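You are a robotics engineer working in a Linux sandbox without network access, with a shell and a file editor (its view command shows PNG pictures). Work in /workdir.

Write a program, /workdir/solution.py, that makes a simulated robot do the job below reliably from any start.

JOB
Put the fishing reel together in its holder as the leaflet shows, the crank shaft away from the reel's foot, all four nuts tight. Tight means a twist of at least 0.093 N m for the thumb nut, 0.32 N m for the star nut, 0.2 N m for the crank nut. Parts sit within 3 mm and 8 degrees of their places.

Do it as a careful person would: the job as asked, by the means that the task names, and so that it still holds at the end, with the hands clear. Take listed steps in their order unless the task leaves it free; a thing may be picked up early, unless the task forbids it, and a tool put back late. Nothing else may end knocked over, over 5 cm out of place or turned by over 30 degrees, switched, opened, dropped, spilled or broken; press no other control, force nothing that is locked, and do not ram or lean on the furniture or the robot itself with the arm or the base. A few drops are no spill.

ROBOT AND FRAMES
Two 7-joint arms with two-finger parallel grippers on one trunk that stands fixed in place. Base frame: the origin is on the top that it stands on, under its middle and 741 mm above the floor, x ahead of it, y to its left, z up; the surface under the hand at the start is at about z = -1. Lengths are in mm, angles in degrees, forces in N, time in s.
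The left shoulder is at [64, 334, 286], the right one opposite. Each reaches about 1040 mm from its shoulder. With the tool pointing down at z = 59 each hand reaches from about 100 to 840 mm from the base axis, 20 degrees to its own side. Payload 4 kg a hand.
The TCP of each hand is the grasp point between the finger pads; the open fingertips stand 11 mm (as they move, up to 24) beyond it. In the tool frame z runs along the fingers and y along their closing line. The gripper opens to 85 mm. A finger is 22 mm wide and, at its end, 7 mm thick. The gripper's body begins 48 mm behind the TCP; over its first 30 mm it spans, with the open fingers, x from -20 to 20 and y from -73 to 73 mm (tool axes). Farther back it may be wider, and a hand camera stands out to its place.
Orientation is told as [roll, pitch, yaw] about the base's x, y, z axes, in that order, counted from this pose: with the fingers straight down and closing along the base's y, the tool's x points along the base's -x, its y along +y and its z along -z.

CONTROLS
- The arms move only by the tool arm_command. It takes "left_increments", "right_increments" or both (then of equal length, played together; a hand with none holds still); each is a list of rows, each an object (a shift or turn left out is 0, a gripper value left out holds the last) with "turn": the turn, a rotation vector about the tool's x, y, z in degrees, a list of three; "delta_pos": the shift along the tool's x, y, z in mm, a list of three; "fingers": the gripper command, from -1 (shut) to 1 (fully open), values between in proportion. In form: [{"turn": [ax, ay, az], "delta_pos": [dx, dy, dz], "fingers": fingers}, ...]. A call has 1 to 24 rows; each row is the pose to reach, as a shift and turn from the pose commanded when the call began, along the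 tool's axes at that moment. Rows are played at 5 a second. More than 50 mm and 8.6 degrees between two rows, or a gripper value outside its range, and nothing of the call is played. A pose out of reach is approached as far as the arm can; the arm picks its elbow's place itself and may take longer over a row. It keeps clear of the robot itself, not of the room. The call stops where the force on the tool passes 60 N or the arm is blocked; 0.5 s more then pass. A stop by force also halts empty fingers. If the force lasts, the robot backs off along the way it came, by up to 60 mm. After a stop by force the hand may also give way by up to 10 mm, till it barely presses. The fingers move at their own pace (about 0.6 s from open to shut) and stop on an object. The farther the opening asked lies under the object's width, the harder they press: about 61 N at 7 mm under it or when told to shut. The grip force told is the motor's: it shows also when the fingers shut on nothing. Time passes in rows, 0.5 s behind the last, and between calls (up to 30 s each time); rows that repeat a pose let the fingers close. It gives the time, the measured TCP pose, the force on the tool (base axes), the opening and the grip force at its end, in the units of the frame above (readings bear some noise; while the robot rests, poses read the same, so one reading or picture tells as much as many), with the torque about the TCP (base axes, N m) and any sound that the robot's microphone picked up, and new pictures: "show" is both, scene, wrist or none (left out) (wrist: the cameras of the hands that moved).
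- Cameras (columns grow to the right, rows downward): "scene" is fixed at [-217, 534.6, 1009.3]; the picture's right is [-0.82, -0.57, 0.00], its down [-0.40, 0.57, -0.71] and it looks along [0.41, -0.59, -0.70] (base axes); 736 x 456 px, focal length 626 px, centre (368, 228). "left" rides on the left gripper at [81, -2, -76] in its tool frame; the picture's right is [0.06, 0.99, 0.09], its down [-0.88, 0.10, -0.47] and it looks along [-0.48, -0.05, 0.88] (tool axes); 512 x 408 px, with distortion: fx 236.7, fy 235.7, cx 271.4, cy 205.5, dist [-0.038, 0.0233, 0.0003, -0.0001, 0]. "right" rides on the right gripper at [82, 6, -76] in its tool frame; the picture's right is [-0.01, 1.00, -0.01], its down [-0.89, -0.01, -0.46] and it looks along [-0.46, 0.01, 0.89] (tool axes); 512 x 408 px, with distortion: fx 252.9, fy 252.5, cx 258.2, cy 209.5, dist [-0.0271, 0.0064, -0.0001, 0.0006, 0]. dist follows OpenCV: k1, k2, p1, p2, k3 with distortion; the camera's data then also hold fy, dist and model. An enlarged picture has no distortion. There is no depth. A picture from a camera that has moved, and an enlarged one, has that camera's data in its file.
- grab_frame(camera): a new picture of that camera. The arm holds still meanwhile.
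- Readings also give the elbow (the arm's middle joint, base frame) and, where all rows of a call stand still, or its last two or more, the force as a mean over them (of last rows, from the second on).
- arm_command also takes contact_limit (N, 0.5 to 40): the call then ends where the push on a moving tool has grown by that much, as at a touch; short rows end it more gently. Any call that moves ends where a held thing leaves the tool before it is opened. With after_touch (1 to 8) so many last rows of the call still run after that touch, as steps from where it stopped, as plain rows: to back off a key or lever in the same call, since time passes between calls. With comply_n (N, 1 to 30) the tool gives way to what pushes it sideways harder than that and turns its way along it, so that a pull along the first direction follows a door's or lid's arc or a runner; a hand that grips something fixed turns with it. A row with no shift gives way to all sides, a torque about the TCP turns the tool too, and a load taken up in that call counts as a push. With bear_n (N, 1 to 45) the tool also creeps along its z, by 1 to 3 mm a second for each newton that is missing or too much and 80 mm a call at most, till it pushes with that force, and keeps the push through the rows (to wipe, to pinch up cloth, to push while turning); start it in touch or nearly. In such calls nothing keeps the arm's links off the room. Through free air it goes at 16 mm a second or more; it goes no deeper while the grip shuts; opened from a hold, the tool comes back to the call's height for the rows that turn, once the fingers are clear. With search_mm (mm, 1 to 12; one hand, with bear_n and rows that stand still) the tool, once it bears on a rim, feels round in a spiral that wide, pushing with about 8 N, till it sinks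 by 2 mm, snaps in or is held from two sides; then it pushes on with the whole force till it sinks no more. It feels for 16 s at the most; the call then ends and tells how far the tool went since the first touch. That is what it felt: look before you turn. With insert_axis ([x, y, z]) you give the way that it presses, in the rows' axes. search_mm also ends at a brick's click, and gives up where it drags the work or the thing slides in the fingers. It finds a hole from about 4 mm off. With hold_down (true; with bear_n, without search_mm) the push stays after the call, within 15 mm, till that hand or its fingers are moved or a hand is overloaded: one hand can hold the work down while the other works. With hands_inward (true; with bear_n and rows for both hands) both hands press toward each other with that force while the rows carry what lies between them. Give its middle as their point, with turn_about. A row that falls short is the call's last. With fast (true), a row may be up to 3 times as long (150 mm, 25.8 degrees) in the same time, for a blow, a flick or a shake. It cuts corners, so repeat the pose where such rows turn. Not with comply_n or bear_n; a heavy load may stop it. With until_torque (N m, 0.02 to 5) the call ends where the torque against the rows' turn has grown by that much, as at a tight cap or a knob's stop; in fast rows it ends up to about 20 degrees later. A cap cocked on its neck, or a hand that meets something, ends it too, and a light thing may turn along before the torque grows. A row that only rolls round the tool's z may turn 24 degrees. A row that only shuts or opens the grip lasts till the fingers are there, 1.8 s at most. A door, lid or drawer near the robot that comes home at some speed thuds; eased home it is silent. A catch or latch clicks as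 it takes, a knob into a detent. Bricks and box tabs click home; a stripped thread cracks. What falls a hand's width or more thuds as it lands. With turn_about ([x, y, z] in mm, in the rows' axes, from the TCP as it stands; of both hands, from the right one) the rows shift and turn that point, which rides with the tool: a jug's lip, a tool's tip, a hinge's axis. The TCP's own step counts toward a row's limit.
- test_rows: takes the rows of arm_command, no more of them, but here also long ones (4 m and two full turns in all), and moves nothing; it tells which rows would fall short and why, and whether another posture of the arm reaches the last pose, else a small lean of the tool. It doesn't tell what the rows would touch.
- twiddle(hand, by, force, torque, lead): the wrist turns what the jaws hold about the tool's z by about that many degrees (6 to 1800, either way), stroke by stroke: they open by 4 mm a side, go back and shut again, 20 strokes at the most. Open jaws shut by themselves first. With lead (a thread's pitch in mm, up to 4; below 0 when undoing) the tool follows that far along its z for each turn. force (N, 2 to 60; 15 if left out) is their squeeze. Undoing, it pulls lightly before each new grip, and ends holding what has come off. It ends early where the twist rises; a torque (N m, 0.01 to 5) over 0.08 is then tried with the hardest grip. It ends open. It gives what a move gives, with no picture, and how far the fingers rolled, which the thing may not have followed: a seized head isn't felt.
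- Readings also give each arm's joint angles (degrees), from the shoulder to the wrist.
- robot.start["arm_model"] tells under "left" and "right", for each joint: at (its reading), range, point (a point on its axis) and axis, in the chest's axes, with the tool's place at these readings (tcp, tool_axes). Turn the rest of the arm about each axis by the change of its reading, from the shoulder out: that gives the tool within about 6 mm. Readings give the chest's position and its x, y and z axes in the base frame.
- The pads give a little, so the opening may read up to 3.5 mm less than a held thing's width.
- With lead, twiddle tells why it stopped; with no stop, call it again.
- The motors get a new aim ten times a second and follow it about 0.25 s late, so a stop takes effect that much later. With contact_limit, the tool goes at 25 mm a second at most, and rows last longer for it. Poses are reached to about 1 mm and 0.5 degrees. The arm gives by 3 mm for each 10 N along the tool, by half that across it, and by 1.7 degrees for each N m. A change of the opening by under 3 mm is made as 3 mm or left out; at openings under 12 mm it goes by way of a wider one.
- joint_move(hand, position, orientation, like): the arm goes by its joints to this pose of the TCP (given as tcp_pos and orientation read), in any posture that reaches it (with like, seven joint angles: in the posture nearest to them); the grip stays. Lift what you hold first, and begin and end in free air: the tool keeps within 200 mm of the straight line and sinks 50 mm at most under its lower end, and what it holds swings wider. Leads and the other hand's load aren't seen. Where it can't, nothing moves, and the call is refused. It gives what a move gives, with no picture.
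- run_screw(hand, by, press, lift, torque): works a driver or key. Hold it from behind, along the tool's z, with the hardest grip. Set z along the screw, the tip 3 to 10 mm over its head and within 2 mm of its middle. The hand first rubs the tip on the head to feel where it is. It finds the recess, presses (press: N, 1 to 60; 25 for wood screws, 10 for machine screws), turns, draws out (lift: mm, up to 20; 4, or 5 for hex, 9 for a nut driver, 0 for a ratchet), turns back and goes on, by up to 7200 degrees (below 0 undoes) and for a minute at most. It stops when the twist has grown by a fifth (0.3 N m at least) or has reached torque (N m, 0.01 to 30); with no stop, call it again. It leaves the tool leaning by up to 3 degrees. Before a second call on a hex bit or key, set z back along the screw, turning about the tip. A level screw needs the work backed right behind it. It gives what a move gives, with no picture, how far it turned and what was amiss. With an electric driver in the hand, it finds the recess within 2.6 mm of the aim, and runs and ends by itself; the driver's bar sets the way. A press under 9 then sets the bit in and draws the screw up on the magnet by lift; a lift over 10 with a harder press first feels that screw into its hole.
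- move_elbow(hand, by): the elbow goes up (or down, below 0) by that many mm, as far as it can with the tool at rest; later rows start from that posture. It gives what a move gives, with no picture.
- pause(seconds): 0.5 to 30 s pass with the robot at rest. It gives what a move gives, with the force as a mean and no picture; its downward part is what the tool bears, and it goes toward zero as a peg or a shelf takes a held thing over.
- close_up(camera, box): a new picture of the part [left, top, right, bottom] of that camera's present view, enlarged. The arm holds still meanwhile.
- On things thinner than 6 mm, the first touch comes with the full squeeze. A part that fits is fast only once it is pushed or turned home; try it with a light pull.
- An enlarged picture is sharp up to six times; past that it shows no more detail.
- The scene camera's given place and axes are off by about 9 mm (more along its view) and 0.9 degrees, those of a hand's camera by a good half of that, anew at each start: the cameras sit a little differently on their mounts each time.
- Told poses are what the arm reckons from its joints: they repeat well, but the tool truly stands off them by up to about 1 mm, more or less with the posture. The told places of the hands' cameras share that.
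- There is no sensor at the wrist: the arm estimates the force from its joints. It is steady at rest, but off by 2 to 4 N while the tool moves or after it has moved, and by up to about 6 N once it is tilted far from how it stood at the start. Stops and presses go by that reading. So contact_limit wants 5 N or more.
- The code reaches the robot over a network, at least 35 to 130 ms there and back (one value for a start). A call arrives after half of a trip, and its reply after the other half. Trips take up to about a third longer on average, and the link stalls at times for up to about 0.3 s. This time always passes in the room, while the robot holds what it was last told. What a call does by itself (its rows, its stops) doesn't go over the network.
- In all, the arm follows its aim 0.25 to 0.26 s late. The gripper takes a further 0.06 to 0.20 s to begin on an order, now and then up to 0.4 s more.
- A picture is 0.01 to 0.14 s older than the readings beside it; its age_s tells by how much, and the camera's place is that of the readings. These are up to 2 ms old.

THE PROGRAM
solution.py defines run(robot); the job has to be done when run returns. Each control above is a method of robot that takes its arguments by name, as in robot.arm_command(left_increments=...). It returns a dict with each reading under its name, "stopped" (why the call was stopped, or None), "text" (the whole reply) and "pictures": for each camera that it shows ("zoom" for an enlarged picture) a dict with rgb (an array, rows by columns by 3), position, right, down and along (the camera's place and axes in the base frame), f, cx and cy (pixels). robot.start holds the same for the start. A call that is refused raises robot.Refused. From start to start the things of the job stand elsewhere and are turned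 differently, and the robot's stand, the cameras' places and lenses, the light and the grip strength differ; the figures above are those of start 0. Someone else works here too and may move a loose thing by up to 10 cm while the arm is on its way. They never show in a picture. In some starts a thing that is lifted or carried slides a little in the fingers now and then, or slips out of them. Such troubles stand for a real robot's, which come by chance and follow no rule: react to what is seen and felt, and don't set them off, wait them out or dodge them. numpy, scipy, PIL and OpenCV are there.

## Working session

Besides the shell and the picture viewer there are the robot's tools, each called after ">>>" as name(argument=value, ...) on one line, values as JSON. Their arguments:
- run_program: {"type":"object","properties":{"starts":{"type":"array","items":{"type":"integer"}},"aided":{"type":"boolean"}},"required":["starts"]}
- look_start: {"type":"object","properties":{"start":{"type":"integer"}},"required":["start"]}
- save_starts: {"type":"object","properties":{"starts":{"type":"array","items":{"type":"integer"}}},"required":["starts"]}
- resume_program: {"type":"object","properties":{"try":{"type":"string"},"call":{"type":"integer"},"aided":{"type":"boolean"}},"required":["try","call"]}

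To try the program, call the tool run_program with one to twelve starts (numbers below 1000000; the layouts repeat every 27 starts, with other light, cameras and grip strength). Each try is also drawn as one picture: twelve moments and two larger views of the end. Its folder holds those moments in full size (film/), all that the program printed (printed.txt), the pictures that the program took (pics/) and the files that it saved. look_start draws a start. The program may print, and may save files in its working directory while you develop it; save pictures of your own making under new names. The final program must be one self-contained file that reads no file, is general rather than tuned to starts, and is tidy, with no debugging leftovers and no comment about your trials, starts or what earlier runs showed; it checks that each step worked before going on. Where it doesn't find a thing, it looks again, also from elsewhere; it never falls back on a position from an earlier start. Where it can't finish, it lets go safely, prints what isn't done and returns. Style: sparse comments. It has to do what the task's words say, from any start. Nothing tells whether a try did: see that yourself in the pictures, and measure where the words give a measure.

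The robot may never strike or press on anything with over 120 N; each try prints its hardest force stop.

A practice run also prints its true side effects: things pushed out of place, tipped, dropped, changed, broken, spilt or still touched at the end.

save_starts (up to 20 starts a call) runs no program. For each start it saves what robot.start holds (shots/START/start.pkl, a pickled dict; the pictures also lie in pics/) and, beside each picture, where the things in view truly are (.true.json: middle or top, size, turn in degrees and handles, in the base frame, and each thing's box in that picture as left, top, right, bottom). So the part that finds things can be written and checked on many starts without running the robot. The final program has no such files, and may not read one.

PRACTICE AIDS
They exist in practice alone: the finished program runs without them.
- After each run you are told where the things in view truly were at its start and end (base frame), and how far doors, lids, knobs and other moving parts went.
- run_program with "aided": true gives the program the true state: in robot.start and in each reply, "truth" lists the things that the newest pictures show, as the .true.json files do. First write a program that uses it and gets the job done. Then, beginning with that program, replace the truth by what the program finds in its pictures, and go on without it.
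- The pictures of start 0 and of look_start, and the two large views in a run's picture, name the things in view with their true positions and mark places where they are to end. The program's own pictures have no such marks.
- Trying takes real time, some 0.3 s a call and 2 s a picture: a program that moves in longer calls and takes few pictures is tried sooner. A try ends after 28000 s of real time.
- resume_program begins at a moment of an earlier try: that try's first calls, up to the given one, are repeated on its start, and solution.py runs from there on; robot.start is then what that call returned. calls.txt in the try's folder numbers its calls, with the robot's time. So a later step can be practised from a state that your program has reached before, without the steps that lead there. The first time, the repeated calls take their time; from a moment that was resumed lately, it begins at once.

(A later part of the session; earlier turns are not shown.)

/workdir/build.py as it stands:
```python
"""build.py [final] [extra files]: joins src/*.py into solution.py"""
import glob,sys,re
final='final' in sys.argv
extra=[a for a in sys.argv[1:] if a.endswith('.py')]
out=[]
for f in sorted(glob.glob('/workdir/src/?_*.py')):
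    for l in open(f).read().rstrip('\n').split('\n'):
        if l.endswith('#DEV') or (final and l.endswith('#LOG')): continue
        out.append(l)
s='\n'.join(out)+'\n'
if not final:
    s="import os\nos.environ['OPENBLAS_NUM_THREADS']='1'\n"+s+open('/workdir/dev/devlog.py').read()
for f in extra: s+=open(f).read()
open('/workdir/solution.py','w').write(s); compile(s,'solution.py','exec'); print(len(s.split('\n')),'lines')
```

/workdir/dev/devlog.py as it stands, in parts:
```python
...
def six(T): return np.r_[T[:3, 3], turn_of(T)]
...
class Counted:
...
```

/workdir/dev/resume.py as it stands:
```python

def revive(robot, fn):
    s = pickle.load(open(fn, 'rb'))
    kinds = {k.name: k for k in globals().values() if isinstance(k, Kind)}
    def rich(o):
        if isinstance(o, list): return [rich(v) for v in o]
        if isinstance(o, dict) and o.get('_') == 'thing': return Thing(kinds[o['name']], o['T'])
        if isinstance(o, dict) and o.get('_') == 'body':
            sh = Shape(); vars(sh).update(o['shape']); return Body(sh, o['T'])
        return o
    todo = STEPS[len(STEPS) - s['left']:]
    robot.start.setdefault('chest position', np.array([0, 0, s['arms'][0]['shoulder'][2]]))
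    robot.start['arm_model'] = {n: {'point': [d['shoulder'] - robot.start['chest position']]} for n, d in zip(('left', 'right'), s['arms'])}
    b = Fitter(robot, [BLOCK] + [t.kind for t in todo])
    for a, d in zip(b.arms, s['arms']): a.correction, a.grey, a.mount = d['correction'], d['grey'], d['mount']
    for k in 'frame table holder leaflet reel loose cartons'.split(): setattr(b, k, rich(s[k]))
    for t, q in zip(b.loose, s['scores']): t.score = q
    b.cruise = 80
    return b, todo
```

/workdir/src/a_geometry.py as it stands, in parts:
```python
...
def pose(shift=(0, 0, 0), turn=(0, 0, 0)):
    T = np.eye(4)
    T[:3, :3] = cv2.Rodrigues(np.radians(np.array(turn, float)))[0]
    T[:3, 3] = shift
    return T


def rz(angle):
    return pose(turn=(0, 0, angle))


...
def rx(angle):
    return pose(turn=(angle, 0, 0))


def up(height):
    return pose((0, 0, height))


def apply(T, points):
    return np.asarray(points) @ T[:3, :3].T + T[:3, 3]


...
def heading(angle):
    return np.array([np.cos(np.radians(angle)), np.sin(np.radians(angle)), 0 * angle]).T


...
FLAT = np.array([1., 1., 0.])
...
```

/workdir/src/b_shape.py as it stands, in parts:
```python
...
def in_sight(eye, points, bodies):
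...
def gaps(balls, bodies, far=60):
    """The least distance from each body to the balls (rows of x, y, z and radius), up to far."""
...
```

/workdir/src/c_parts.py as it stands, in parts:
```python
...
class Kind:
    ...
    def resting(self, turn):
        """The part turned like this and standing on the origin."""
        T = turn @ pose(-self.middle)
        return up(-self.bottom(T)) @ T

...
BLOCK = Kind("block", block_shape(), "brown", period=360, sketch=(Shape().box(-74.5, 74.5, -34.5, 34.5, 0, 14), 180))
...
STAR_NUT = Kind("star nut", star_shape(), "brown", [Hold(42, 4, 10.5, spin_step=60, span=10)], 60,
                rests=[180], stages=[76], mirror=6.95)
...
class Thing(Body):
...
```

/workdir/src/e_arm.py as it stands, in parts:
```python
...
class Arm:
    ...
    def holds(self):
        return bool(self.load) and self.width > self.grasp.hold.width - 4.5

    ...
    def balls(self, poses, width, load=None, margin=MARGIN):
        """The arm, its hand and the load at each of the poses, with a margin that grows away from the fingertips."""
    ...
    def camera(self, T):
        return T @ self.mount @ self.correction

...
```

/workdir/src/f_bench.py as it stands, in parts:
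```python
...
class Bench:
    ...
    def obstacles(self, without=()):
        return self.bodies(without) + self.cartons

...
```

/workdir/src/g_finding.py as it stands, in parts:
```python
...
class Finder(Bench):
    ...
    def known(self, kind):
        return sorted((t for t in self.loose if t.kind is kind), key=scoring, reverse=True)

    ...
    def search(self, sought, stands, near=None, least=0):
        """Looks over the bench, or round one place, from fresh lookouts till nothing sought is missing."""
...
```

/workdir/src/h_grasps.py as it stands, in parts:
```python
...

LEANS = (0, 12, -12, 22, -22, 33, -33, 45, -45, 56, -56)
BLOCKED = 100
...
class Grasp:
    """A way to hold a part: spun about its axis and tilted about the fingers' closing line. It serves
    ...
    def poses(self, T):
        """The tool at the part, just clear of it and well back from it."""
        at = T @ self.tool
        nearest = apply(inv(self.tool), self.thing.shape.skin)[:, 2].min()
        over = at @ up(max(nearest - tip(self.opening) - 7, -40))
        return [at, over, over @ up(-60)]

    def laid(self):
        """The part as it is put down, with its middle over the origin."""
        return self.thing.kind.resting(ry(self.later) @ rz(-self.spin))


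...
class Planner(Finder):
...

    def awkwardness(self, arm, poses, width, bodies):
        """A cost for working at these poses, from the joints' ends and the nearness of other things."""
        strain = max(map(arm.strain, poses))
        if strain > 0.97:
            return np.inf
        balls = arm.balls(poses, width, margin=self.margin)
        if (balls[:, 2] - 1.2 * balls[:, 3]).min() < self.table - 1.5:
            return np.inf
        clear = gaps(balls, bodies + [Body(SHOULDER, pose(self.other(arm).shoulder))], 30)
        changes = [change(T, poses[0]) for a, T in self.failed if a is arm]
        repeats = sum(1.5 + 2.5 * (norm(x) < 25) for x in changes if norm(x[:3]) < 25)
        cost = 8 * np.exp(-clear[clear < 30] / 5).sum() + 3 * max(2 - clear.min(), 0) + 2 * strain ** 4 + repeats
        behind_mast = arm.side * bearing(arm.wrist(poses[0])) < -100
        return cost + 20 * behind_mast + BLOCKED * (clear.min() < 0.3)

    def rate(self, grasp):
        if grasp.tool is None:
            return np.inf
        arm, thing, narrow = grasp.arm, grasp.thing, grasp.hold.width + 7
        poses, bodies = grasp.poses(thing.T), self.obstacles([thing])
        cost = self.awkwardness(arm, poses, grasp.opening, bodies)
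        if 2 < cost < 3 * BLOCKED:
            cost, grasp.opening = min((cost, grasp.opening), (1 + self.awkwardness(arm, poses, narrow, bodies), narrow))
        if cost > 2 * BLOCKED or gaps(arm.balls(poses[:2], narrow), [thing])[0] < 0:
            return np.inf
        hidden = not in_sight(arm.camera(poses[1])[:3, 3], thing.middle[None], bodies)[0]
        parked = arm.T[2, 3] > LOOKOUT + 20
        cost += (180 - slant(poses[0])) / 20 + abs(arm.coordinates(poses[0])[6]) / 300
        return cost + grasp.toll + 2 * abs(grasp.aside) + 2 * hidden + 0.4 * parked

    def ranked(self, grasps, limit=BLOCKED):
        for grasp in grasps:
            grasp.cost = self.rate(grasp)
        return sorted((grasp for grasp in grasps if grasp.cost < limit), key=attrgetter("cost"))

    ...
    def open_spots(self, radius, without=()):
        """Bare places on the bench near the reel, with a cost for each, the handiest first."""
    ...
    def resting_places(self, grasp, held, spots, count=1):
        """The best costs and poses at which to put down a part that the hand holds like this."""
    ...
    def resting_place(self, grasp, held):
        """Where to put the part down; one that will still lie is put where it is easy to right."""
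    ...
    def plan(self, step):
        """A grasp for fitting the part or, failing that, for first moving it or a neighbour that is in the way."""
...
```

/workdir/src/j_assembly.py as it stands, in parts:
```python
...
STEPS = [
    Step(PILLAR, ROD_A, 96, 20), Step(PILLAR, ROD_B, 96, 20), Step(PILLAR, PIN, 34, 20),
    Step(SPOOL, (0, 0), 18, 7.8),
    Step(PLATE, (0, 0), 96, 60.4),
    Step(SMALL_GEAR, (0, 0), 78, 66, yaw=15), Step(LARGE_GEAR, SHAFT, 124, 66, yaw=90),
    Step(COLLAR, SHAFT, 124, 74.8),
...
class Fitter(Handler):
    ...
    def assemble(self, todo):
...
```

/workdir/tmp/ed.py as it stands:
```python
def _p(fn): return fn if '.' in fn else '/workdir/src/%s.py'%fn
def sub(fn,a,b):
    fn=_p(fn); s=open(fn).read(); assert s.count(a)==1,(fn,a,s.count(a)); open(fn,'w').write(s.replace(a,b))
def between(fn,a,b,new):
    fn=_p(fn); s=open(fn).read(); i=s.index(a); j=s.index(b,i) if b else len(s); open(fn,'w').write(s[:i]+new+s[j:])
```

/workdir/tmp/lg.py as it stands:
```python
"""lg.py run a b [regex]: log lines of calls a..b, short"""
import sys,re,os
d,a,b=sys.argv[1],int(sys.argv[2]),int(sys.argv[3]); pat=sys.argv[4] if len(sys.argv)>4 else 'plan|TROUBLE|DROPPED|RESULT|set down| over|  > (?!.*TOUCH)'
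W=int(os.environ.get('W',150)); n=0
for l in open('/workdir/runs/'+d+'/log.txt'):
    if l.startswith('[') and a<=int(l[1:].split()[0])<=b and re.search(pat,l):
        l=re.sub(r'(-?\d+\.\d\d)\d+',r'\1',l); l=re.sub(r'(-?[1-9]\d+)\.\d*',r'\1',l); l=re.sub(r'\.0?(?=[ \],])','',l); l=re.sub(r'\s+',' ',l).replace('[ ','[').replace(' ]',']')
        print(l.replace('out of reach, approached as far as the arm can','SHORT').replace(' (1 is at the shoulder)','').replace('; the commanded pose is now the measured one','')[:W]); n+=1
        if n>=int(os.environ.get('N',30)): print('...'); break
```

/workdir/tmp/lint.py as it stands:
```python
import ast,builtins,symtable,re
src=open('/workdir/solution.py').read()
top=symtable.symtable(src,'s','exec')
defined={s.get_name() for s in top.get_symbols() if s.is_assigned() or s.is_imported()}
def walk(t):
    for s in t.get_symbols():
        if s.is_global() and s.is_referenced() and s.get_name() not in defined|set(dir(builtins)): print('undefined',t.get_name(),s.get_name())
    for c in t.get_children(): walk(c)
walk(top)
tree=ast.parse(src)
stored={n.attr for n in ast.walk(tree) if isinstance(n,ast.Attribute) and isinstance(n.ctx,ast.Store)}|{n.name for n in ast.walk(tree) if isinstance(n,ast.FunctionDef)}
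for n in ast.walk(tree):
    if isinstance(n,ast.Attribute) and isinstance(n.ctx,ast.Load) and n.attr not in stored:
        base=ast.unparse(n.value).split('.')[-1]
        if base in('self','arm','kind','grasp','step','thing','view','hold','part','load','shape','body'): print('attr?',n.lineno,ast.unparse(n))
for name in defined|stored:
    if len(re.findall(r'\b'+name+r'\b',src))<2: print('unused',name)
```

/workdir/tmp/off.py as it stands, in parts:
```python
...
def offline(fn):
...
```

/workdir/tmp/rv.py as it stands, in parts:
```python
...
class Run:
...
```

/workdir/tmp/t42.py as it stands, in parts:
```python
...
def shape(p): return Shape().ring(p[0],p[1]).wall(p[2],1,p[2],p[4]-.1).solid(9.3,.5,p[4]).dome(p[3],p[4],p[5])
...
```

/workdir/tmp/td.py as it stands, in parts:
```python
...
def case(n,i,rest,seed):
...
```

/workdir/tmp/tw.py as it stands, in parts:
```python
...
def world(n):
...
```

```bash
cd /workdir/tmp && cat > t82.py <<'E'
from rv import *
import h_grasps
builtins.log=lambda *a:None
R=Run('033_start183'); b=offline(R.states[0])
t=[t for t in b.loose if t.kind is STAR_NUT][0]
b.loose.remove(t); spots=b.open_spots(STAR_NUT.extent); print(len(spots))
t.T=pose((353,7,b.table))@STAR_NUT.resting(rx(180))
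for a in b.arms:
  for tilt,l in ((-124,76),(-128,80),(-135,85),(141,-76),(147,-76),(147,-82)):
    g=Grasp(a,t,STAR_NUT.holds[0],0,0,None,tilt,l)
    res=[]
    for xy in ((493,26),(353,7),(353,-113),(493,267),(173,-72)):
      for yaw in (0,20,40):
        t.T=pose((*xy,b.table))@STAR_NUT.resting(rz(yaw)@rx(180))
        gs=b.ranked([Grasp(a,t,STAR_NUT.holds[0],s,0,None,tilt,l) for s in range(0,360,60)])
        res.append(round(gs[0].cost) if gs else '-')
    print(a.name,tilt,l,'put',[round(p[0]) for p in b.resting_places(g,inv(g.tool),spots)],'pick',*res)
E
python3 t82.py | cut -c1-220
```

```text
90
left -124 76 put [9] pick - - - 10 - - - - 11 - - 22 10 - 11
left -128 80 put [9] pick - - 10 6 6 6 17 - 8 - - 11 8 6 7
left -135 85 put [9] pick 10 6 6 5 5 5 5 5 5 5 7 5 6 5 5
left 141 -76 put [11] pick 15 5 5 5 3 3 5 6 6 - 6 6 8 15 3
left 147 -76 put [11] pick 4 3 3 3 3 2 4 3 3 3 4 3 3 3 3
left 147 -82 put [11] pick 4 3 3 3 3 2 4 3 3 3 4 3 3 3 3
right -124 76 put [8] pick - - - - - - - - - - - 22 - - -
right -128 80 put [8] pick - - - - - - - - - - - 10 - - -
right -135 85 put [8] pick - - 21 7 12 8 - - 5 4 8 5 - - -
right 141 -76 put [12] pick 6 11 - 6 7 4 3 3 3 5 9 7 5 3 3
right 147 -76 put [14] pick 4 8 7 3 5 3 2 2 2 4 5 5 3 2 2
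right 147 -82 put [13] pick 4 8 7 3 5 3 2 2 2 4 5 5 3 2 2
```

```bash
cd /workdir/tmp && python3 - <<'E'
from ed import *
sub('h_grasps','33, -33, 45, -45, 56, -56)','33, -33, 39, -39, 45, -45, 56, -56)')
sub('h_grasps','''    def awkwardness(self, arm, poses, width, bodies):''','''    def grounded(self, balls):
        return (balls[:, 2] - 1.2 * balls[:, 3]).min() < self.table - 1.5

    def awkwardness(self, arm, poses, width, bodies):''')
sub('h_grasps','''        if (balls[:, 2] - 1.2 * balls[:, 3]).min() < self.table - 1.5:
            return np.inf
        clear''','''        if self.grounded(balls):
            return np.inf
        clear''')
sub('h_grasps','''        hidden = not in_sight(arm.camera(poses[1])''','''        laying = up(self.table + 5) @ grasp.laid() @ grasp.tool
        if grasp.later and self.grounded(arm.balls([laying], grasp.hold.width + 20, margin=self.margin)):
            return np.inf
        hidden = not in_sight(arm.camera(poses[1])''')
E
grep -n "def ground" ../src/*.py; cat > t84.py <<'E'
from rv import *
builtins.log=lambda *a:None
for run in ('033_start183','033_start188','033_start173','033_start166'):
  R=Run(run); b=offline(R.states[0])
  t=[t for t in b.loose if t.kind is STAR_NUT][0]; out=[]; t0=time.time()
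  rng=np.random.default_rng(1)
  spots=b.open_spots(25,[t])
  for k in range(8):
    t.T=pose(spots[rng.integers(50)][1])@STAR_NUT.resting(rz(rng.uniform(0,60))@rx(179.5)); s=''
    for b.moves in range(4):
        g=b.plan(STEPS[11]); s+='%s%d>%dc%d,'%(g.arm.name[0],g.tilt,g.later,g.cost)
        if abs(g.later)<80: break
        b.loose.remove(t); t.T=b.resting_place(g,inv(g.tool)); b.loose.append(t)
    out.append(s)
  print(run,*out,round(time.time()-t0))
E
python3 t84.py
```

```text
../src/g_finding.py:261:    def ground(self, points, kind=None):
../src/h_grasps.py:84:    def grounded(self, balls):
033_start183 l148>-76c28, l140>-76c21, l141>-76c21, r145>-76c29, r141>-76c21, l141>-76c21, l141>-76c23, l141>-76c22, 16
033_start188 r141>-76c20, r140>-76c19, l140>-76c24, r141>-76c23, r140>-76c19, l140>-76c24, r141>-76c21, r141>-76c20, 12
033_start173 r140>-76c20, r141>-76c22, r140>-76c22, r141>-76c20, r-180>-180c30,r141>-76c23, l140>-76c26, r141>-76c21, r141>-76c22, 15
033_start166 r140>-76c21, r141>-76c20, l135>-76c21, r140>-76c20, r-123>76c21, l135>-76c22, l141>-76c22, l135>-76c20, 15
```

```bash
cd /workdir && cat src/g_finding.py
```

```text
from f_bench import *  #DEV


# ---------------------------------------------------------------- finding things

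CELL = 50
FAINT, LIKELY, FAIR, SURE = 0.16, 0.25, 0.35, 0.42


def matches(views, shapes, poses, reach, step):
    """The scores and poses, best first, at which the shapes agree with the views within reach of any of the poses."""
    shifts = lattice(reach, step)
    scores = np.array([np.mean([agreement(view, shape, T, shifts, step) for view in views for shape in shapes], axis=0)
                       for T in poses])
    while scores.max() > -1:
        i, j = np.unravel_index(scores.argmax(), scores.shape)
        yield float(scores[i, j]), pose(shifts[j]) @ poses[i]
        scores[:, norm(shifts - shifts[j], axis=1) < 2.5 * step] = -1


def best_match(views, shapes, poses, reach, step):
    return next(matches(views, shapes, poses, reach, step))


def refine(views, shapes, T, spread, reaches, about=(0, 0, 0)):
    def moved(x):
        return nudge(T @ pose(about), x) @ inv(pose(about))

    pairs = list(product(views, shapes))
    return moved(fit(pairs, lambda x: len(pairs) * [moved(x)], spread, reaches)[0])


def spun(kind, T, period, step):
    """T turned about the vertical through the part's middle, in turns that move its rim by step."""
    period = 360 if 10 < slant(T) < 170 else period
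    count = max(1, round(np.radians(period) * kind.extent / step))
    middle = pose(apply(T, kind.middle))
    return [middle @ rz(period * k / count) @ inv(middle) @ T for k in range(count)]


def lowered(views, T, drop):
    """T taken down by drop along the line of sight."""
    toward = sum(view.eye - T[:3, 3] for view in views)
    return pose(-drop * toward / toward[2]) @ T


def tinted(view, kind, T, shifts):
    uv = view.project(apply(T, kind.spots) + shifts[:, None])
    return sample(view.colours[kind.colour].view(np.uint8), uv).mean(1) > 0.45


def settle(views, kind, T, rise, lean):
    """The part as the views show it, given roughly where it is."""
    step = max(kind.step / 3.5, 2 * views[0].scale(T[:3, 3]), kind.extent / 40)
    if kind.sketch is not kind.shape:
        count = round(np.radians(kind.period) * kind.radius / step)
        _, T = best_match(views, [kind.shape], [T @ rz(kind.period * k / count) for k in range(count)], 3, step)
    T = refine(views, [kind.shape], T, (3, 3, rise, lean, lean, 5), (1.5 * kind.step, 1.5 * step, 0.7), kind.middle)
    scores = []
    for view in views:
        own = refine([view], [kind.shape], T, (1, 1, 0.3, 0.1, 0.1, 0.1), (1.5, 0.7)) if views[1:] else T
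        scores.append(likeness(view, kind.shape, own) * (1 if tinted(view, kind, own, np.zeros((1, 3)))[0] else 0.7))
    return Thing(kind, T, float(np.mean(scores)))


def evidence(views, thing):
    """Rates one pose of a part against others: the more edges it explains, and the steadier it lies, the better."""
    edges = sum(len(thing.shape.edges(thing.local(view.eye), 1)[0]) for view in views)
    return thing.score * edges ** 0.3 * (1 + 0.15 * thing.kind.rests_at(slant(thing.T)))


def locate(views, kind, T, reach, spin=True, rise=1, lean=0.3):
    """The part as the views show it, sought within reach of T: turned any way round if it may spin,
    about rise above or below, and tipped by about lean."""
    toward = unit(sum(view.eye - T[:3, 3] for view in views))
    poses = [pose(d * toward) @ P for P in (spun(kind, T, kind.sketch_period, 2 * kind.step) if spin else [T])
             for d in ((-8, 0, 8, 16) if rise > 4 else (0,))]
    if lean > 2:
        _, level = best_match(views, [kind.sketch], poses, reach, kind.step)
        poses = [nudge(level @ pose(kind.middle), np.r_[0, 0, 0, angle * heading(way)]) @ pose(-kind.middle)
                 for angle in (12, 25, 38) for way in range(0, 360, 30)]
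        poses = [pose((apply(level - P, kind.shape.skin))[:, 2].max() * toward) @ P for P in poses]
    peaks = list(islice(matches(views, [kind.sketch], poses, reach, kind.step), 3))
    thing = max((settle(views, kind, P, rise, lean) for score, P in peaks if score > peaks[0][0] - 0.1), key=scoring)
    if kind.mirror:
        drop = (kind.bottom(thing.T @ kind.reversal) - kind.bottom(thing.T)) * (rise < 4)
        turned = settle(views, kind, lowered(views, thing.T, drop) @ kind.reversal, rise, lean)
        if thing.score > LIKELY: log('    twin', kind.name, slant(thing.T), thing.score, evidence(views, turned) / evidence(views, thing), truly(kind, thing.T))  #LOG
        thing = turned if evidence(views, turned) > 1.06 * evidence(views, thing) else thing
    thing.T = kind.aligned(thing.T, T)
    return thing


def suspects(view, kind, rest, cell, ground):
    """The best score and pose for such a part within a cell of the bench."""
    shifts = lattice(CELL / 2, kind.step)
    shifts[:, 2] = ground(cell + shifts, kind) - cell[2]
    T = pose(cell) @ kind.resting(rx(rest))
    shifts, best = shifts[view.shows(apply(T, kind.middle) + 2 * Z + shifts)], (0, None)
    for P in spun(kind, T, kind.sketch_period, 2.5 * kind.step) if len(shifts) else ():
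        likely = shifts[tinted(view, kind, P, shifts)]
        if len(likely):
            scores = agreement(view, kind.sketch, P, likely, kind.step, 60, screened=False)
            if scores.max() > best[0]:
                best = scores.max(), pose(likely[scores.argmax()]) @ P
    return best


def busy(view, cell):
    uv = view.project(cell + 10 * Z + lattice(0.7 * CELL, 1.5))
    return np.percentile(norm(sample(view.directions(2), uv / 2), axis=1), 99) > 0.55


def overlap(a, b):
    return {a.kind, b.kind} != {BLOCK, SPOOL} and a.sunk_in([b]) + b.sunk_in([a]) > 0


def large_first(kinds):
    return sorted(set(kinds), key=lambda kind: (kind is not SPOOL, -kind.radius))


class Finder(Bench):
    def __init__(self, robot, wanted):
        super().__init__(robot)
        self.wanted, self.overviews, self.stands, self.decoys = wanted, [], [], []

    def cells(self):
        points = lattice(600, CELL) + (self.frame[:3, 3] * FLAT if self.reel else [300, 0, 0]) + self.table * Z
        if not self.leaflet:
            return points[(points[:, 0] > 0) & (points[:, 0] < 500)]
        depth = self.leaflet.local(points)[:, 1]
        points = points[(depth > -700) & (depth < (140 if self.cartons else -60))]
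        for carton in self.cartons:
            points = points[carton.shape.distance(carton.local(points + 50 * Z)) > -CELL / 2]
        return points

    def overview(self, arm):
        view, cells = arm.enlarge(), self.cells()
        view.screens += self.trunk + self.other(arm).links()
        cells = cells[view.shows(cells)]
        if len(cells) > 12:
            view.grey = arm.grey = np.median(sample(view.smooth, view.project(cells)), axis=0)
        self.overviews = self.overviews[:30] + [view]
        return view

    def sight_frame(self, arm):
        """Blue things in the arm's view, rated by how well they pass for the frame on its square holder."""
        wide, shapes = self.overview(arm), [DISH, HOLDER.shape]
        _, _, stats, middles = cv2.connectedComponentsWithStats(wide.colours["blue"].astype(np.uint8))
        for i in 1 + np.argsort(-stats[1:, 4])[:3]:
            spot = wide.on_level(middles[i], self.table + BOARD + 12) - 12 * Z
            if stats[i, 4] > 150 and norm(spot) < 900:
                view = arm.look(spot + 20 * Z, 130)
                _, T = best_match([view], shapes, [pose(spot) @ rz(a) for a in range(0, 90, 5)], 32, 4)
                T = refine([view], shapes, T, (8, 8, 10, 0.7, 0.7, 4), (7, 4, 2))
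                score, T = best_match([view], shapes, [T], 0, 2.5)
                log('  frame?', arm.name, spot, score, _)  #LOG
                yield score, T

    def find_frame(self):
        sightings = []
        for arm in self.arms:
            arm.line(up(390 - arm.aim[2, 3]) @ arm.aim, 30, OPEN, rest=True)
            sightings += self.sight_frame(arm)
        for arm in self.arms:
            T = arm.placed([np.clip(arm.coordinates(arm.aim)[0], -20, 20), 270, 400, 0, 0, 0, 0])
            arm.reach(T, arm.posture(T))
        for (azimuth, yaw), arm in product(((-25, 125), (-25, -125), (30, -125), (30, 125)), self.arms):
            if len(self.overviews) > 3 and max((score for score, _ in sightings), default=0) > 0.45:
                break
            self.travel(arm, arm.placed([arm.side * azimuth, 260, 390, 0, 0, 0, arm.side * yaw]))
            sightings += self.sight_frame(arm)
        score, T = max(sightings, key=first, default=(0, None))
        if score < 0.32:
            raise Trouble("the reel frame was not found")
        self.frame = pose(T[:3, 3] * FLAT + (self.table + BOARD) * Z) @ rz(bearing(T[:, 0]))
        self.reel, self.holder = [Thing(FRAME, np.eye(4))], Thing(HOLDER, self.frame)

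    def find_leaflet(self):
        views = self.overviews + [View(self.robot.grab_frame(camera="scene")["pictures"]["scene"])]
        around = [self.frame @ rz(a) @ pose((0, 330, -BOARD)) for a in range(0, 360, 3)]
        _, T = best_match(views, [LEAFLET.shape], around, 128, 8)
        log('  leaflet', _, six(T))  #LOG
        self.leaflet = Thing(LEAFLET, T)
        self.measure_leaflet()

    def measure_leaflet(self):
        T = up(self.table - self.leaflet.T[2, 3]) @ self.leaflet.T
        self.leaflet.T = refine(self.overviews, [LEAFLET.shape], T, (10, 10, 0.1, 0.01, 0.01, 3), (12, 8, 5))

    def calibrate(self, arm):
        """Measures the frame and how the camera sits on the hand, from pictures all round and a touch."""
        centre, views = self.frame[:3, 3], []
        middle = arm.coordinates(tool(centre + 140 * Z, 0))
        turn = 1 if arm.coordinates(arm.aim)[6] > 0 else -1
        for out, rise, yaw in ((0, 80, 130), (0, 0, 130), (0, 0, 45), (0, 0, -45), (0, 0, -130), (55, 0, -80), (-55, 0, -80)):
            c = np.r_[middle[0], min(middle[1], 640) + out, middle[2] + rise, 0, 0, 0, turn * yaw]
            c[2] += max(0, 230 - c[1])
            self.send(arm, arm.placed(c), OPEN)
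            views.append(arm.look(centre + 30 * Z, 95))
            self.overview(arm)
            self.cruise = 0

        def placing(x):
            error = inv(pose(x[6:9], x[9:]))
            return [view.T @ error @ inv(view.told) @ nudge(self.frame, x) for view in views]

        def pixels(poses):
            return np.ravel([view.project(apply(T, 15 * Z)) for view, T in zip(views, poses)])

        spread = np.array([10, 10, 0.5, 0.1, 0.1, 3, 6, 6, 8, 0.6, 0.6, 0.6])
        seen = pixels(best_match([view], [DISH], [self.frame], 45, 3)[1] for view in views)
        x = least_squares(lambda x: np.r_[(pixels(placing(x)) - seen) / 3, x / spread], 0 * spread,
                          loss="soft_l1", x_scale=spread).x
        x, _ = fit([(view, DISH) for view in views], placing, spread, (8, 5, 3, 2), x)
        scores = [sum(agreement(view, FRAME.shape, T @ rz(yaw), np.zeros((1, 3)), 3, 400)[0]
                      for view, T in zip(views[::2], placing(x)[::2])) for yaw in range(0, 360, 3)]
        self.frame = self.frame @ rz(3 * np.argmax(scores))
        x, quality = fit([(view, FRAME.shape) for view in views], placing, spread, (4, 2, 1, 1), x)
        log('  calibrated', arm.name, x, quality)  #LOG
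        if quality < 0.45:
            raise Trouble("the reel frame could not be measured")
        arm.correction, self.frame = pose(x[6:9], x[9:]), nudge(self.frame, x)
        self.touch_rod(arm)
        self.cruise = LOOKOUT - 25
        for view in views + self.overviews:
            view.T = view.told @ view.arm.correction
        level = pose(self.frame[:3, 3]) @ rz(bearing(self.frame[:, 0]))
        _, T = best_match(views[::2], [HOLDER.shape], [level @ rz(a) for a in range(-44, 45, 2)], 3, 3)
        self.holder.T = refine(views, [HOLDER.shape], T, (3, 3, 0.01, 0.01, 0.01, 2), (4, 2))
        self.table = self.frame[2, 3] - BOARD

    def touch_rod(self, arm):
        """Pictures leave open how high the cameras sit; a fingertip laid on a rod's end settles that."""
        yaw = bearing(-arm.aim[:, 0])
        rods = [tool(apply(self.frame, (*at, FRAME.height)), yaw) @ pose((0, 3, -tip(0))) for at in (ROD_A, ROD_B)]
        T = min(rods, key=arm.strain)
        if arm.strain(up(30) @ T) > 0.97 or arm.strain(T) > 0.97:
            return
        self.travel(arm, up(30) @ T, 0)
        if arm.feel(up(-14) @ T, 2) and arm.rise(4) and arm.feel(up(-8) @ arm.aim, 0.7):
            error = arm.T[2, 3] - T[2, 3]
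            log('  touch', arm.name, error, arm.width, arm.force)  #LOG
            self.frame = up(error) @ self.frame
            for each in self.arms:
                each.correction = inv(each.mount) @ up(-error) @ each.mount @ each.correction
        arm.rise(30)

    def lookouts(self, cells, height=LOOKOUT):
        """Poses high over the bench, each with the cells that its camera would show well."""
        obstacles, bodies = self.obstacles(), [body for body in self.bodies(self.loose + self.reel) if body is not self.holder]
        for arm, azimuth, radius, yaw in product(self.arms, range(-140, 141, 20), (220, 360, 500), range(-100, 101, 50)):
            T = arm.placed([azimuth, radius, self.table + height, 0, 0, 0, yaw])
            if arm.side * azimuth >= -80 and gaps(arm.balls([T], OPEN), obstacles).min() > 40:
                eye, uv = arm.camera(T)[:3, 3], arm.pixels(T, cells)
                shown = ((uv > 22) & (uv < np.array(arm.lens["rgb"].shape[1::-1]) - 22)).all(1)
                shown &= unit(eye - cells)[:, 2] > 0.72
                shown[shown] = in_sight(eye, cells[shown] + 10 * Z, bodies + [Body(finger_shape(OPEN), T)])
                yield arm, T, shown

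    def ground(self, points, kind=None):
        """The height at which a part of this kind would rest at each point."""
        heights = [np.full(len(points), self.table)]
        for body in self.bodies([t for t in self.loose if t.kind is kind or t.score < SURE]):
            flat = isinstance(body, Thing) and body.kind in (HOLDER, BLOCK, FRAME, PLATE, COVER) and slant(body.T) < 5
            if flat and norm(points - body.centre, axis=1).min() < 170:
                heights.append(body.T[2, 3] + body.shape.top(body.local(points)))
        return np.max(heights, axis=0)

    def gap(self, kind, T):
        """How far a part at T hangs over the ground."""
        skin = apply(T, kind.shape.skin)
        return (skin[:, 2] - self.ground(skin, kind)).min()

    def note(self, thing):
        """Keeps a sighting, unless the same spot or all parts of its kind are better accounted for."""
        def worth(t):
            return t.score + min(t.kind.extent, 50) / 400

        rivals = [t for t in self.loose if overlap(t, thing)]
        if thing.score > LIKELY and all(worth(t) < worth(thing) for t in rivals):
            self.loose = [t for t in self.loose if t not in rivals] + [thing]
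            spare = self.known(thing.kind)[self.wanted.count(thing.kind):]
            self.loose = [t for t in self.loose if t not in spare]

    def known(self, kind):
        return sorted((t for t in self.loose if t.kind is kind), key=scoring, reverse=True)

    def missing(self, kind):
        return self.wanted.count(kind) - sum(t.score > SURE for t in self.known(kind))

    def recognise(self, views, kind, T, reach):
        """The part within reach of T; it is taken as turned, raised or tipped only if that fits clearly better."""
        def bettered(margin, start, *freedom):
            other = locate(views, kind, start, reach, *freedom)
            raised = kind.bottom(other.T) - self.table
            possible = -4 < raised < (6 if kind is BLOCK else 140) and other.sunk_in(self.bodies(self.loose)) < 0.1
            return other if possible and other.score > thing.score + margin else thing

        thing = Thing(kind, T, 0)
        for good, margin, freedom in ((1, 0, (False, 1, 0.3)), (0.6, 0.05, (True, 1, 0.3)),
                                      (0.55, 0.08, (True, 6, 0.3)), (SURE, 0.13, (True, 3, 8))):
            if thing.score < good:
                thing = bettered(margin, T, *freedom)
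        gap = self.gap(kind, thing.T)
        return bettered(0.02, lowered(views, thing.T, gap), False) if gap > 2 and thing.score > FAINT else thing

    def examine(self, arm, kind, T, reach, without=()):
        view = self.look(arm, apply(T, kind.middle), kind.extent + reach + 2, without)
        return self.recognise([view], kind, T, reach), view

    def identify(self, views, kind, place):
        """The part near this place, in whichever way it lies."""
        spot = pose(place * FLAT + self.ground(place[None], kind)[0] * Z)
        things = [self.recognise(views, kind, spot @ kind.resting(rx(rest)), 14) for rest in (0, *kind.rests)]
        log('   poses', *[np.array([slant(t.T), t.score, evidence(views, t)]) for t in things])  #LOG
        return max(things, key=lambda thing: evidence(views, thing))

    def study(self, thing):
        """Looks at a part from three sides, to learn how it lies and whether it is that part at all."""
        def merit(lookout):
            arm, T, shown = lookout
            ray = arm.camera(T)[:3, 3] - place
            apart = min([norm(unit(ray) - unit(view.eye - place)) for view in views] + [0.7])
            return 5 * shown[0] + 2 * apart - norm(ray) / 600 - norm(change(arm.aim, T)) / 900

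        self.loose.remove(thing)
        kind, place, views = thing.kind, thing.middle, []
        lookouts = [lookout for height in (230, LOOKOUT) for lookout in self.lookouts(place[None], height)]
        for _ in range(6):
            if len(views) < 3:
                arm, T, _ = lookouts.pop(np.argmax([merit(lookout) for lookout in lookouts]))
                with suppress(Trouble):
                    self.send(arm, T, OPEN)
                    views.append(self.look(arm, place, kind.extent + 20, [t for t in self.loose if t.score < SURE]))
        seen = self.identify(views, kind, place) if views else thing
        seen.certain = True
        log('  studied', kind.name, slant(thing.T), thing.score, '->', slant(seen.T), seen.score, seen.middle, truly(kind, seen.T)); [snap('study%d' % i + kind.name, v, [(seen.shape, seen.T)]) for i, v in enumerate(views)]  #LOG
        self.note(seen)
        if seen.score < SURE:
            self.decoys.append(thing)

    def scan(self, arm, cells, sought):
        """Searches these cells from where the arm stands, for each (kind, rest) that is still missing."""
        wide, uv = self.overview(arm), arm.pixels(arm.T, cells + 10 * Z)
        middles = np.array([*product((0.195, 0.5, 0.805), repeat=2)]) * arm.lens["rgb"].shape[1::-1]
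        nearest = norm(uv[:, None] - middles, axis=2).argmin(1)
        tiles = {i: arm.enlarge(*middles[i], 80) for i in set(nearest)}
        cells = [(cell, tiles[i]) for cell, i in zip(cells, nearest) if busy(tiles[i], cell)]
        for kind, rest in sought:
            if self.missing(kind) <= 0:
                continue
            screens = self.bodies([t for t in self.loose if t.score < SURE]) + self.other(arm).links() + self.decoys
            for view in [wide, *tiles.values()]:
                view.screens[1:] = screens
            found = [suspects(wide if kind.radius > 25 else tile, kind, rest, cell, self.ground) for cell, tile in cells]
            tried = []
            for _, T in sorted((f for f in found if f[0] > 0.2), key=lambda f: -f[0]):
                doubtful = [t for t in self.loose if t.score < SURE]
                taken = any(overlap(t, Thing(kind, T)) for t in self.loose + tried if t not in doubtful)
                if not taken and self.missing(kind) > 0 and len(tried) < 2 + 2 * self.wanted.count(kind):
                    tried.append(Thing(kind, T))
                    thing, view = self.examine(arm, kind, T, 7, doubtful)
                    if thing.score > LIKELY: log('    suspect', kind.name, rest, _, thing.score, thing.middle)  #LOG
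                    if not any(overlap(decoy, thing) for decoy in self.decoys):
                        self.note(thing)
        wide.screens[1:] = self.trunk + self.other(arm).links()

    def search(self, sought, stands, near=None, least=0):
        """Looks over the bench, or round one place, from fresh lookouts till nothing sought is missing."""
        cells = self.cells()
        centre, reach = (self.frame[:3, 3], 420) if near is None else (near, 110)
        weights = np.exp(-(norm((cells - centre) * FLAT, axis=1) / reach) ** 2)
        cells, weights = cells[weights > 0.07], weights[weights > 0.07]
        lookouts = list(self.lookouts(cells))
        for count in range(stands):
            if count >= least and all(self.missing(kind) <= 0 for kind, _ in sought):
                break

            def gain(lookout):
                arm, T, shown = lookout
                used = sum(norm(arm.camera(T)[:3, 3] - eye) < 90 for eye in self.stands[-8:])
                return weights[shown].sum() * 0.6 ** used * np.exp(-norm(change(arm.aim, T)) / 3000)

            arm, T, shown = max(lookouts, key=gain)
            self.stands.append(arm.camera(T)[:3, 3])
            log('  stand', arm.name, arm.coordinates(T), shown.sum(), [k.name for k, r in sought if not r and self.missing(k) > 0])  #LOG
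            try:
                self.send(arm, T, OPEN)
            except Trouble:
                continue
            self.scan(arm, cells[shown], sought)
            weights[shown] *= 0.12

    def find_cartons(self):
        """The cartons beside the leaflet: footprints that look brown from all sides, taken as tall."""
        grid = np.mgrid[-850:850:8, -300:200:8, 4:5]
        points = apply(self.leaflet.T, grid.reshape(3, -1).T)
        votes = np.zeros(len(points))
        for view in self.overviews:
            mask = cv2.morphologyEx(view.colours["brown"].view(np.uint8), cv2.MORPH_CLOSE, np.ones((7, 7)))
            mask = ndimage.binary_fill_holes(mask).view(np.uint8)
            seen, seen_above = (view.shows(p) & in_sight(view.eye, p, [self.leaflet]) for p in (points, points + 65 * Z))
            brown, brown_above = (sample(mask, view.project(p)) > 0 for p in (points, points + 65 * Z))
            votes += seen * ((brown & (brown_above | ~seen_above)) - 0.55)
        filled = (votes > 0) & (self.ground(points) < self.table + 5)
        labels, count = ndimage.label(ndimage.binary_opening(filled.reshape(grid.shape[1:3]), np.ones((3, 3))))
        feet = [points[labels.ravel() == i + 1] for i in range(count)]
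        self.cartons = [Body(Shape().prism(foot[ConvexHull(foot[:, :2]).vertices, :2], -20, 305), up(self.table))
                        for foot in feet if len(foot) > 70 and self.leaflet.local(foot)[:, 1].max() > -50]

    def survey(self):
        self.find_frame()
        self.find_leaflet()
        for arm in self.arms:
            self.calibrate(arm)
        self.measure_leaflet()
        self.search([(kind, 0) for kind in large_first(self.wanted)] + [(SPOOL, 22), (PILLAR, 90), (BLOCK, 0)], 6, least=3)
        for thing in self.loose:
            thing.certain = thing.score > SURE and slant(thing.T) < 5
        self.find_cartons()
        self.cruise = 80
        for thing in list(filter(self.on_reel, self.loose)):
            if thing in self.loose:
                self.study(thing)
        log('surveyed', six(self.frame), *[(t.kind.name, round(t.score, 2), t.middle.round().tolist()) for t in self.loose])  #LOG

    def find(self, kind, near=None):
        """The known parts of this kind, after a search where need be: first round the place where one was lost."""
        for place, stands in [(near, 3), (near, 2)] * (near is not None) + [(None, 6), (None, 6), (None, 0)]:
            for thing in self.known(kind):
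                if not thing.certain and thing in self.loose:
                    self.study(thing)
            if self.missing(kind) <= 0 or place is None and any(thing.score > FAIR for thing in self.known(kind)):
                break
            self.search([(kind, rest) for rest in (0, *kind.rests)], stands, place)
        self.decoys = []
        return self.known(kind)

    def review(self, place):
        """Looks again for the parts round a place, any of which may have been moved."""
        things = [thing for thing in self.loose if norm(thing.middle - place) < 140]
        for thing in things:
            thing.score, thing.certain = LIKELY, False
        kinds = large_first(thing.kind for thing in things)
        self.search([(kind, 0) for kind in kinds] + [(kind, rest) for kind in kinds for rest in kind.rests], 3, place)
```

```bash
cd /workdir && sed -i 's/grounded(/hits_bench(/g' src/h_grasps.py && cat tmp/td.py && cat > dev/x8.py <<'E'

def run(robot):
    robot = Counted(robot)
    b, todo = revive(robot, '/workdir/runs/033_start173/state_575.pkl')
    for t in b.loose: t.certain = True
    b.assemble(todo[:1])
    print('done', [six(p.T).round(1) for p in b.reel[-1:]])
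E
python3 build.py dev/resume.py dev/x8.py && python3 tmp/lint.py | grep -v "undefined top"
```

```text
"""mock of fetching dropped parts: td.py seed n [kind]"""
from tw import *
class M2(Mock):
    def set_down(s,arm):
        s.g=arm.grasp; Mock.set_down(s,arm)
    def release(s,arm,o):
        if arm.load: s.lastT=arm.T@arm.load.T
        Mock.release(s,arm,o)
    def find(s,kind,near=None):
        if near is not None and len(s.known(kind))<1:
            T=s.lastT; a=slant(T); want=22 if kind is SPOOL and a<30 else a if kind.rests_at(a) else 0
            R=pose(turn=unit(swing(Z,T[:3,2])+1e-6)*(want-a))@pose(turn=turn_of(T))
            s.loose.append(Thing(kind,pose((*near[:2],s.table))@kind.resting(R),.6))
        return s.known(kind)
def case(n,i,rest,seed):
    rng=np.random.default_rng(seed); b=world(n); b.__class__=M2
    for st in STEPS[:i]:
        k=b.known(st.kind)
        if k: b.loose.remove(k[0])
        b.wanted.remove(st.kind); b.reel.append(Thing(st.kind,pose((*st.at,st.home))))
    st=STEPS[i]; k=b.known(st.kind); src=k[0].middle if k else b.frame[:3,3]+250*heading(rng.uniform(0,360))
    for t in k: b.loose.remove(t)
    for _ in range(50):
        t=free_place(b,st.kind,rng,src+(b.frame[:3,3]-src)*rng.uniform(0,1)**2*.7,rest)
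        if t and t.kind.bottom(t.T)<b.table+18 and np.ptp(b.ground(apply(t.T,t.shape.skin)))<1: break
    b.loose.append(t); return b,st,t
if __name__=='__main__':
    seed=int(sys.argv[1]); rng=np.random.default_rng(seed)
    for i,st in enumerate(STEPS):
        if i in (0,1,9) or len(sys.argv)>3 and not re.search(sys.argv[3],st.kind.name): continue
        for rest in (0,*st.kind.rests):
            res=[]; t0=time.time()
            for j in range(int(sys.argv[2])):
                n=int(rng.integers(27)); sd=int(rng.integers(1000)); EV.clear()
                if not world(n): continue
                b,st,t=case(n,i,rest,sd); p=t.middle
                try: b.fetch(st); res.append(str(sum('relay' in e for e in EV)))
                except Trouble as e: res.append('[F%d %d,%d,%d,%d %s]'%(sum('relay' in e for e in EV),n,i,rest,sd,str(e).split()[-1]))
            print(st.kind.name,rest,' '.join(res),round(time.time()-t0),'s',flush=True)
2349 lines
unused __getattr__
```

>>> resume_program(try="033_start173", call=575, aided=true)

```text
start 173: the program ran to its end; ended at 982 s after 182 calls; force stops 0; side effects: none; picture: runs/035_start173/film.png
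truly, at the start (base frame, mm): spacer pillar middle [450.0, -120.0, 19.0], turned -136.0 degrees; spacer pillar middle [519.0, -338.0, 19.0], turned 104.0 degrees; spacer pillar middle [322.0, -152.0, 19.0], turned 96.0 degrees; line spool middle [620.0, -193.0, 34.0], turned 172.0 degrees; bridge plate middle [381.0, -381.0, 31.0], turned -134.0 degrees; small gear middle [381.0, -138.0, 5.0], turned -172.0 degrees; large gear middle [478.0, 18.0, 4.0], turned -164.0 degrees; drag collar middle [658.0, -364.0, 9.0], turned -59.0 degrees; gear cover middle [536.0, -521.0, 13.0], turned 51.0 degrees; double crank middle [812.0, -306.0, 15.0], turned 133.0 degrees; thumb nut middle [473.0, -447.0, 6.0], turned -22.0 degrees; thumb nut middle [298.0, -302.0, 6.0], turned 113.0 degrees; star nut middle [860.0, -435.0, 5.0], turned -74.0 degrees; crank nut middle [607.0, -386.0, 8.0], turned -111.0 degrees; leaflet middle [678.0, 43.0, 132.0], turned -40.0 degrees; spool block middle [405.0, -18.0, 12.0], turned -49.0 degrees
truly, at the end (base frame, mm): spacer pillar middle [464.0, -263.0, 55.0], turned 154.0 degrees; spacer pillar middle [519.0, -259.0, 55.0], turned 151.0 degrees; spacer pillar middle [462.0, -207.0, 55.0], turned 84.0 degrees; line spool middle [620.0, -193.0, 34.0], turned 172.0 degrees; bridge plate middle [381.0, -381.0, 31.0], turned -134.0 degrees; small gear middle [381.0, -138.0, 5.0], turned -172.0 degrees; large gear middle [478.0, 18.0, 4.0], turned -164.0 degrees; drag collar middle [658.0, -364.0, 9.0], turned -59.0 degrees; gear cover middle [536.0, -521.0, 13.0], turned 51.0 degrees; double crank middle [812.0, -306.0, 15.0], turned 133.0 degrees; thumb nut middle [473.0, -447.0, 6.0], turned -22.0 degrees; thumb nut middle [298.0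, -302.0, 6.0], turned 113.0 degrees; star nut middle [650.0, -430.0, 5.0], turned -90.0 degrees; crank nut middle [607.0, -386.0, 8.0], turned -111.0 degrees; reel frame middle [494.0, -230.0, 63.0], turned -42.0 degrees; spool block middle [405.0, -18.0, 12.0], turned -49.0 degrees
done [array([ -0.3, -39.1,  19.9,   0. ,   0. , -90. ])]
```

```bash
cd /workdir/tmp && W=170 N=40 python3 lg.py 035_start173 0 900 "plan|TROUBLE|set down|gripped|down|seen|TAP"; sed -n 1,200p tw.py | grep -n "def free_place" -A12
```

```text
[2 734] plan right pillar [454 -90 5.3] slant 89 spin 269 tilt 3.25 later 90 open 47 cost 44 relay 
[16 755] gripped 39 0.67 [0.2 0.6 -0.07 -0.13 -0 -0.01] bias [0.23 -0.01 -0.32 -0.13 -0 -0.03] at [13 0.35 19] 
[25 773] set down [-0.17 -0 -0.15 0.11 -0.03 -0] [570 -113 4.63] 90 
[57 806] plan right pillar [569 -93 5.01] slant 89 spin -90 tilt 89 later -89 open 26 cost 33 relay 
[71 828] gripped 11 0.68 [0 0.42 -0.05 -0 0.07 -0.04] bias [0.54 0.02 -0.66 -0 0.4 -0.02] at [0.05 0.32 21] 
[82 848] set down [-0.35 -0.1 0.05 -0.09 0.22 -0] [620 -276 4.63] -89 
[116 886] plan right pillar [629 -293 4.64] slant 90 spin 89 tilt 57 later 0 open 26 cost 10 relay 
[134 912] gripped 11 0.65 [0.89 0.26 0.01 -0 0.22 0.03] bias [0.56 0 -0.71 0 0.17 0.05] at [6.79 0.34 23] 
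[145 933] set down [-0.78 -0.5 0.04 -0.42 0.45 0.05] [630 -293 -0.85] 0 
[147 937] plan right pillar [630 -293 19] slant 0 spin 0 tilt 0 later 0 open 26 cost 0.1 
[160 957] gripped 11 0.67 [0.25 0.49 0.01 -0.1 0.21 -0.03] bias [-0.02 -0 0.03 -0 0.03 0] at [-0.01 0.34 14] 
[177 977] down -0.1 sag 0 [-0.7 0 19 -0.05 0.23 -0.01] [0.7 0.2 1.6] 
[182 982] seen 0.68 [-0.32 -0.13 -0.12 0.05 0.01 -0] | true [-0.1 -0.3 -0.1] yaw 0 tilt 180 
71:def free_place(b,kind,rng,near,rest=0,without=()):
72-    for _ in range(300):
73-        p=near*FLAT+rng.uniform(0,1)**.5*100*heading(rng.uniform(0,360)); p[2]=b.ground(p[None],without)[0]
74-        t=Thing(kind,pose(p)@rz(rng.uniform(0,360))@kind.resting(rx(rest)),.6)
75-        pts=np.vstack([apply(t.T,t.shape.skin),t.middle])+.3*Z
76-        if gaps(np.c_[pts,np.zeros(len(pts))],b.obstacles(without)).min()>0 and not any(overlap(t,o) for o in b.loose if o not in without): return t
77-if __name__=='__main__':
78-    for n in map(int,sys.argv[1:]):
79-        rng=np.random.default_rng(n); t0=time.time(); EV.clear()
80-        b=world(n); lack=[]
81-        if not b: continue
82-        for k in set(b.wanted):
83-            while k is not BLOCK and len(b.known(k))<b.wanted.count(k):
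```

```bash
cd /workdir/tmp && cat > t85.py <<'E'
"""parts pushed against holder/block: t85.py seed n [kind]"""
from td import *
def wall_case(n,i,rest,seed):
    b,st,t=case(n,i,rest,seed); b.loose.remove(t); rng=np.random.default_rng(seed); kind=st.kind
    def free(t):
        pts=np.vstack([apply(t.T,t.shape.skin),t.middle])+.3*Z
        return gaps(np.c_[pts,np.zeros(len(pts))],b.obstacles()).min()>0.2
    for _ in range(100):
        goal=([b.holder]*2+b.known(BLOCK))[rng.integers(2+len(b.known(BLOCK)))].T[:3,3]*FLAT+b.table*Z
        d=heading(rng.uniform(0,360)); R=rz(rng.uniform(0,360))@kind.resting(rx(rest))
        t=Thing(kind,pose(goal+170*d)@R,.6)
        if not free(t): continue
        for r in np.arange(170,0,-1):
            u=Thing(kind,pose(goal+r*d)@R,.6)
            if not free(u): break
            t=u
        b.loose.append(t); return b,st,t
if __name__=='__main__':
    seed=int(sys.argv[1]); rng=np.random.default_rng(seed)
    for i,st in enumerate(STEPS):
        if i in (0,1,9) or len(sys.argv)>3 and not re.search(sys.argv[3],st.kind.name): continue
        for rest in (0,*st.kind.rests):
            res=[]; t0=time.time()
            for j in range(int(sys.argv[2])):
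                n=int(rng.integers(27)); sd=int(rng.integers(1000))
                if not world(n): continue
                b,st,t=wall_case(n,i,rest,sd)
                try: g=b.plan(st); res.append('E' if isinstance(g,EndGrasp) else 'c' if g.thing is not t else 'r' if g.seat is None else 'd')
                except Trouble as e: res.append('[F%d,%d,%d,%d]'%(n,i,rest,sd))
            print(st.kind.name,rest,' '.join(res),round(time.time()-t0),'s',flush=True)
E
export OPENBLAS_NUM_THREADS=1; (timeout 560 python3 t85.py 1 8 "pillar|spool|plate|small|large" > o1.txt 2>&1 &) ; timeout 560 python3 t85.py 2 8 "collar|cover|nut|crank" > o2.txt 2>&1; sleep 5; cat o1.txt o2.txt
```

```text
pillar 0 d d d d d d d d 2 s
pillar 90 r r E r r r r r 28 s
spool 0 d d d d d d d d 2 s
spool 22 d r d d d d d r 5 s
spool 90 r r r r r r r r 33 s
spool 141 r r r r r r r r 32 s
bridge plate 0 r d d d d d d d 13 s
bridge plate -139 r r r [F8,4,-139,471] r r r r 18 s
small gear 0 r d r r r r d r 37 s
small gear 90 r r E E r r E E 28 s
large gear 0 d d d d d d r d 9 s
large gear 90 E E E E r r r r 34 s
drag collar 0 d r r r r r d d 55 s
drag collar 109 r [F5,7,109,657] r r r r r r 26 s
drag collar 180 r r r r r r r r 135 s
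gear cover 0 d d d d d d d d 2 s
thumb nut 0 r r r r r [F21,10,0,593] r r 38 s
thumb nut 90 r E r E r E c r 43 s
star nut 0 d r r r r d d d 10 s
star nut 180 r r r r r r r r 33 s
crank 0 d d d d r d r r 24 s
crank 91.5 r r r r r r r r 27 s
crank nut 0 r r r r r r r [F16,13,0,827] 40 s
crank nut 90 r r E r r E r E 18 s
crank nut 180 r r r r r r r r 80 s
```

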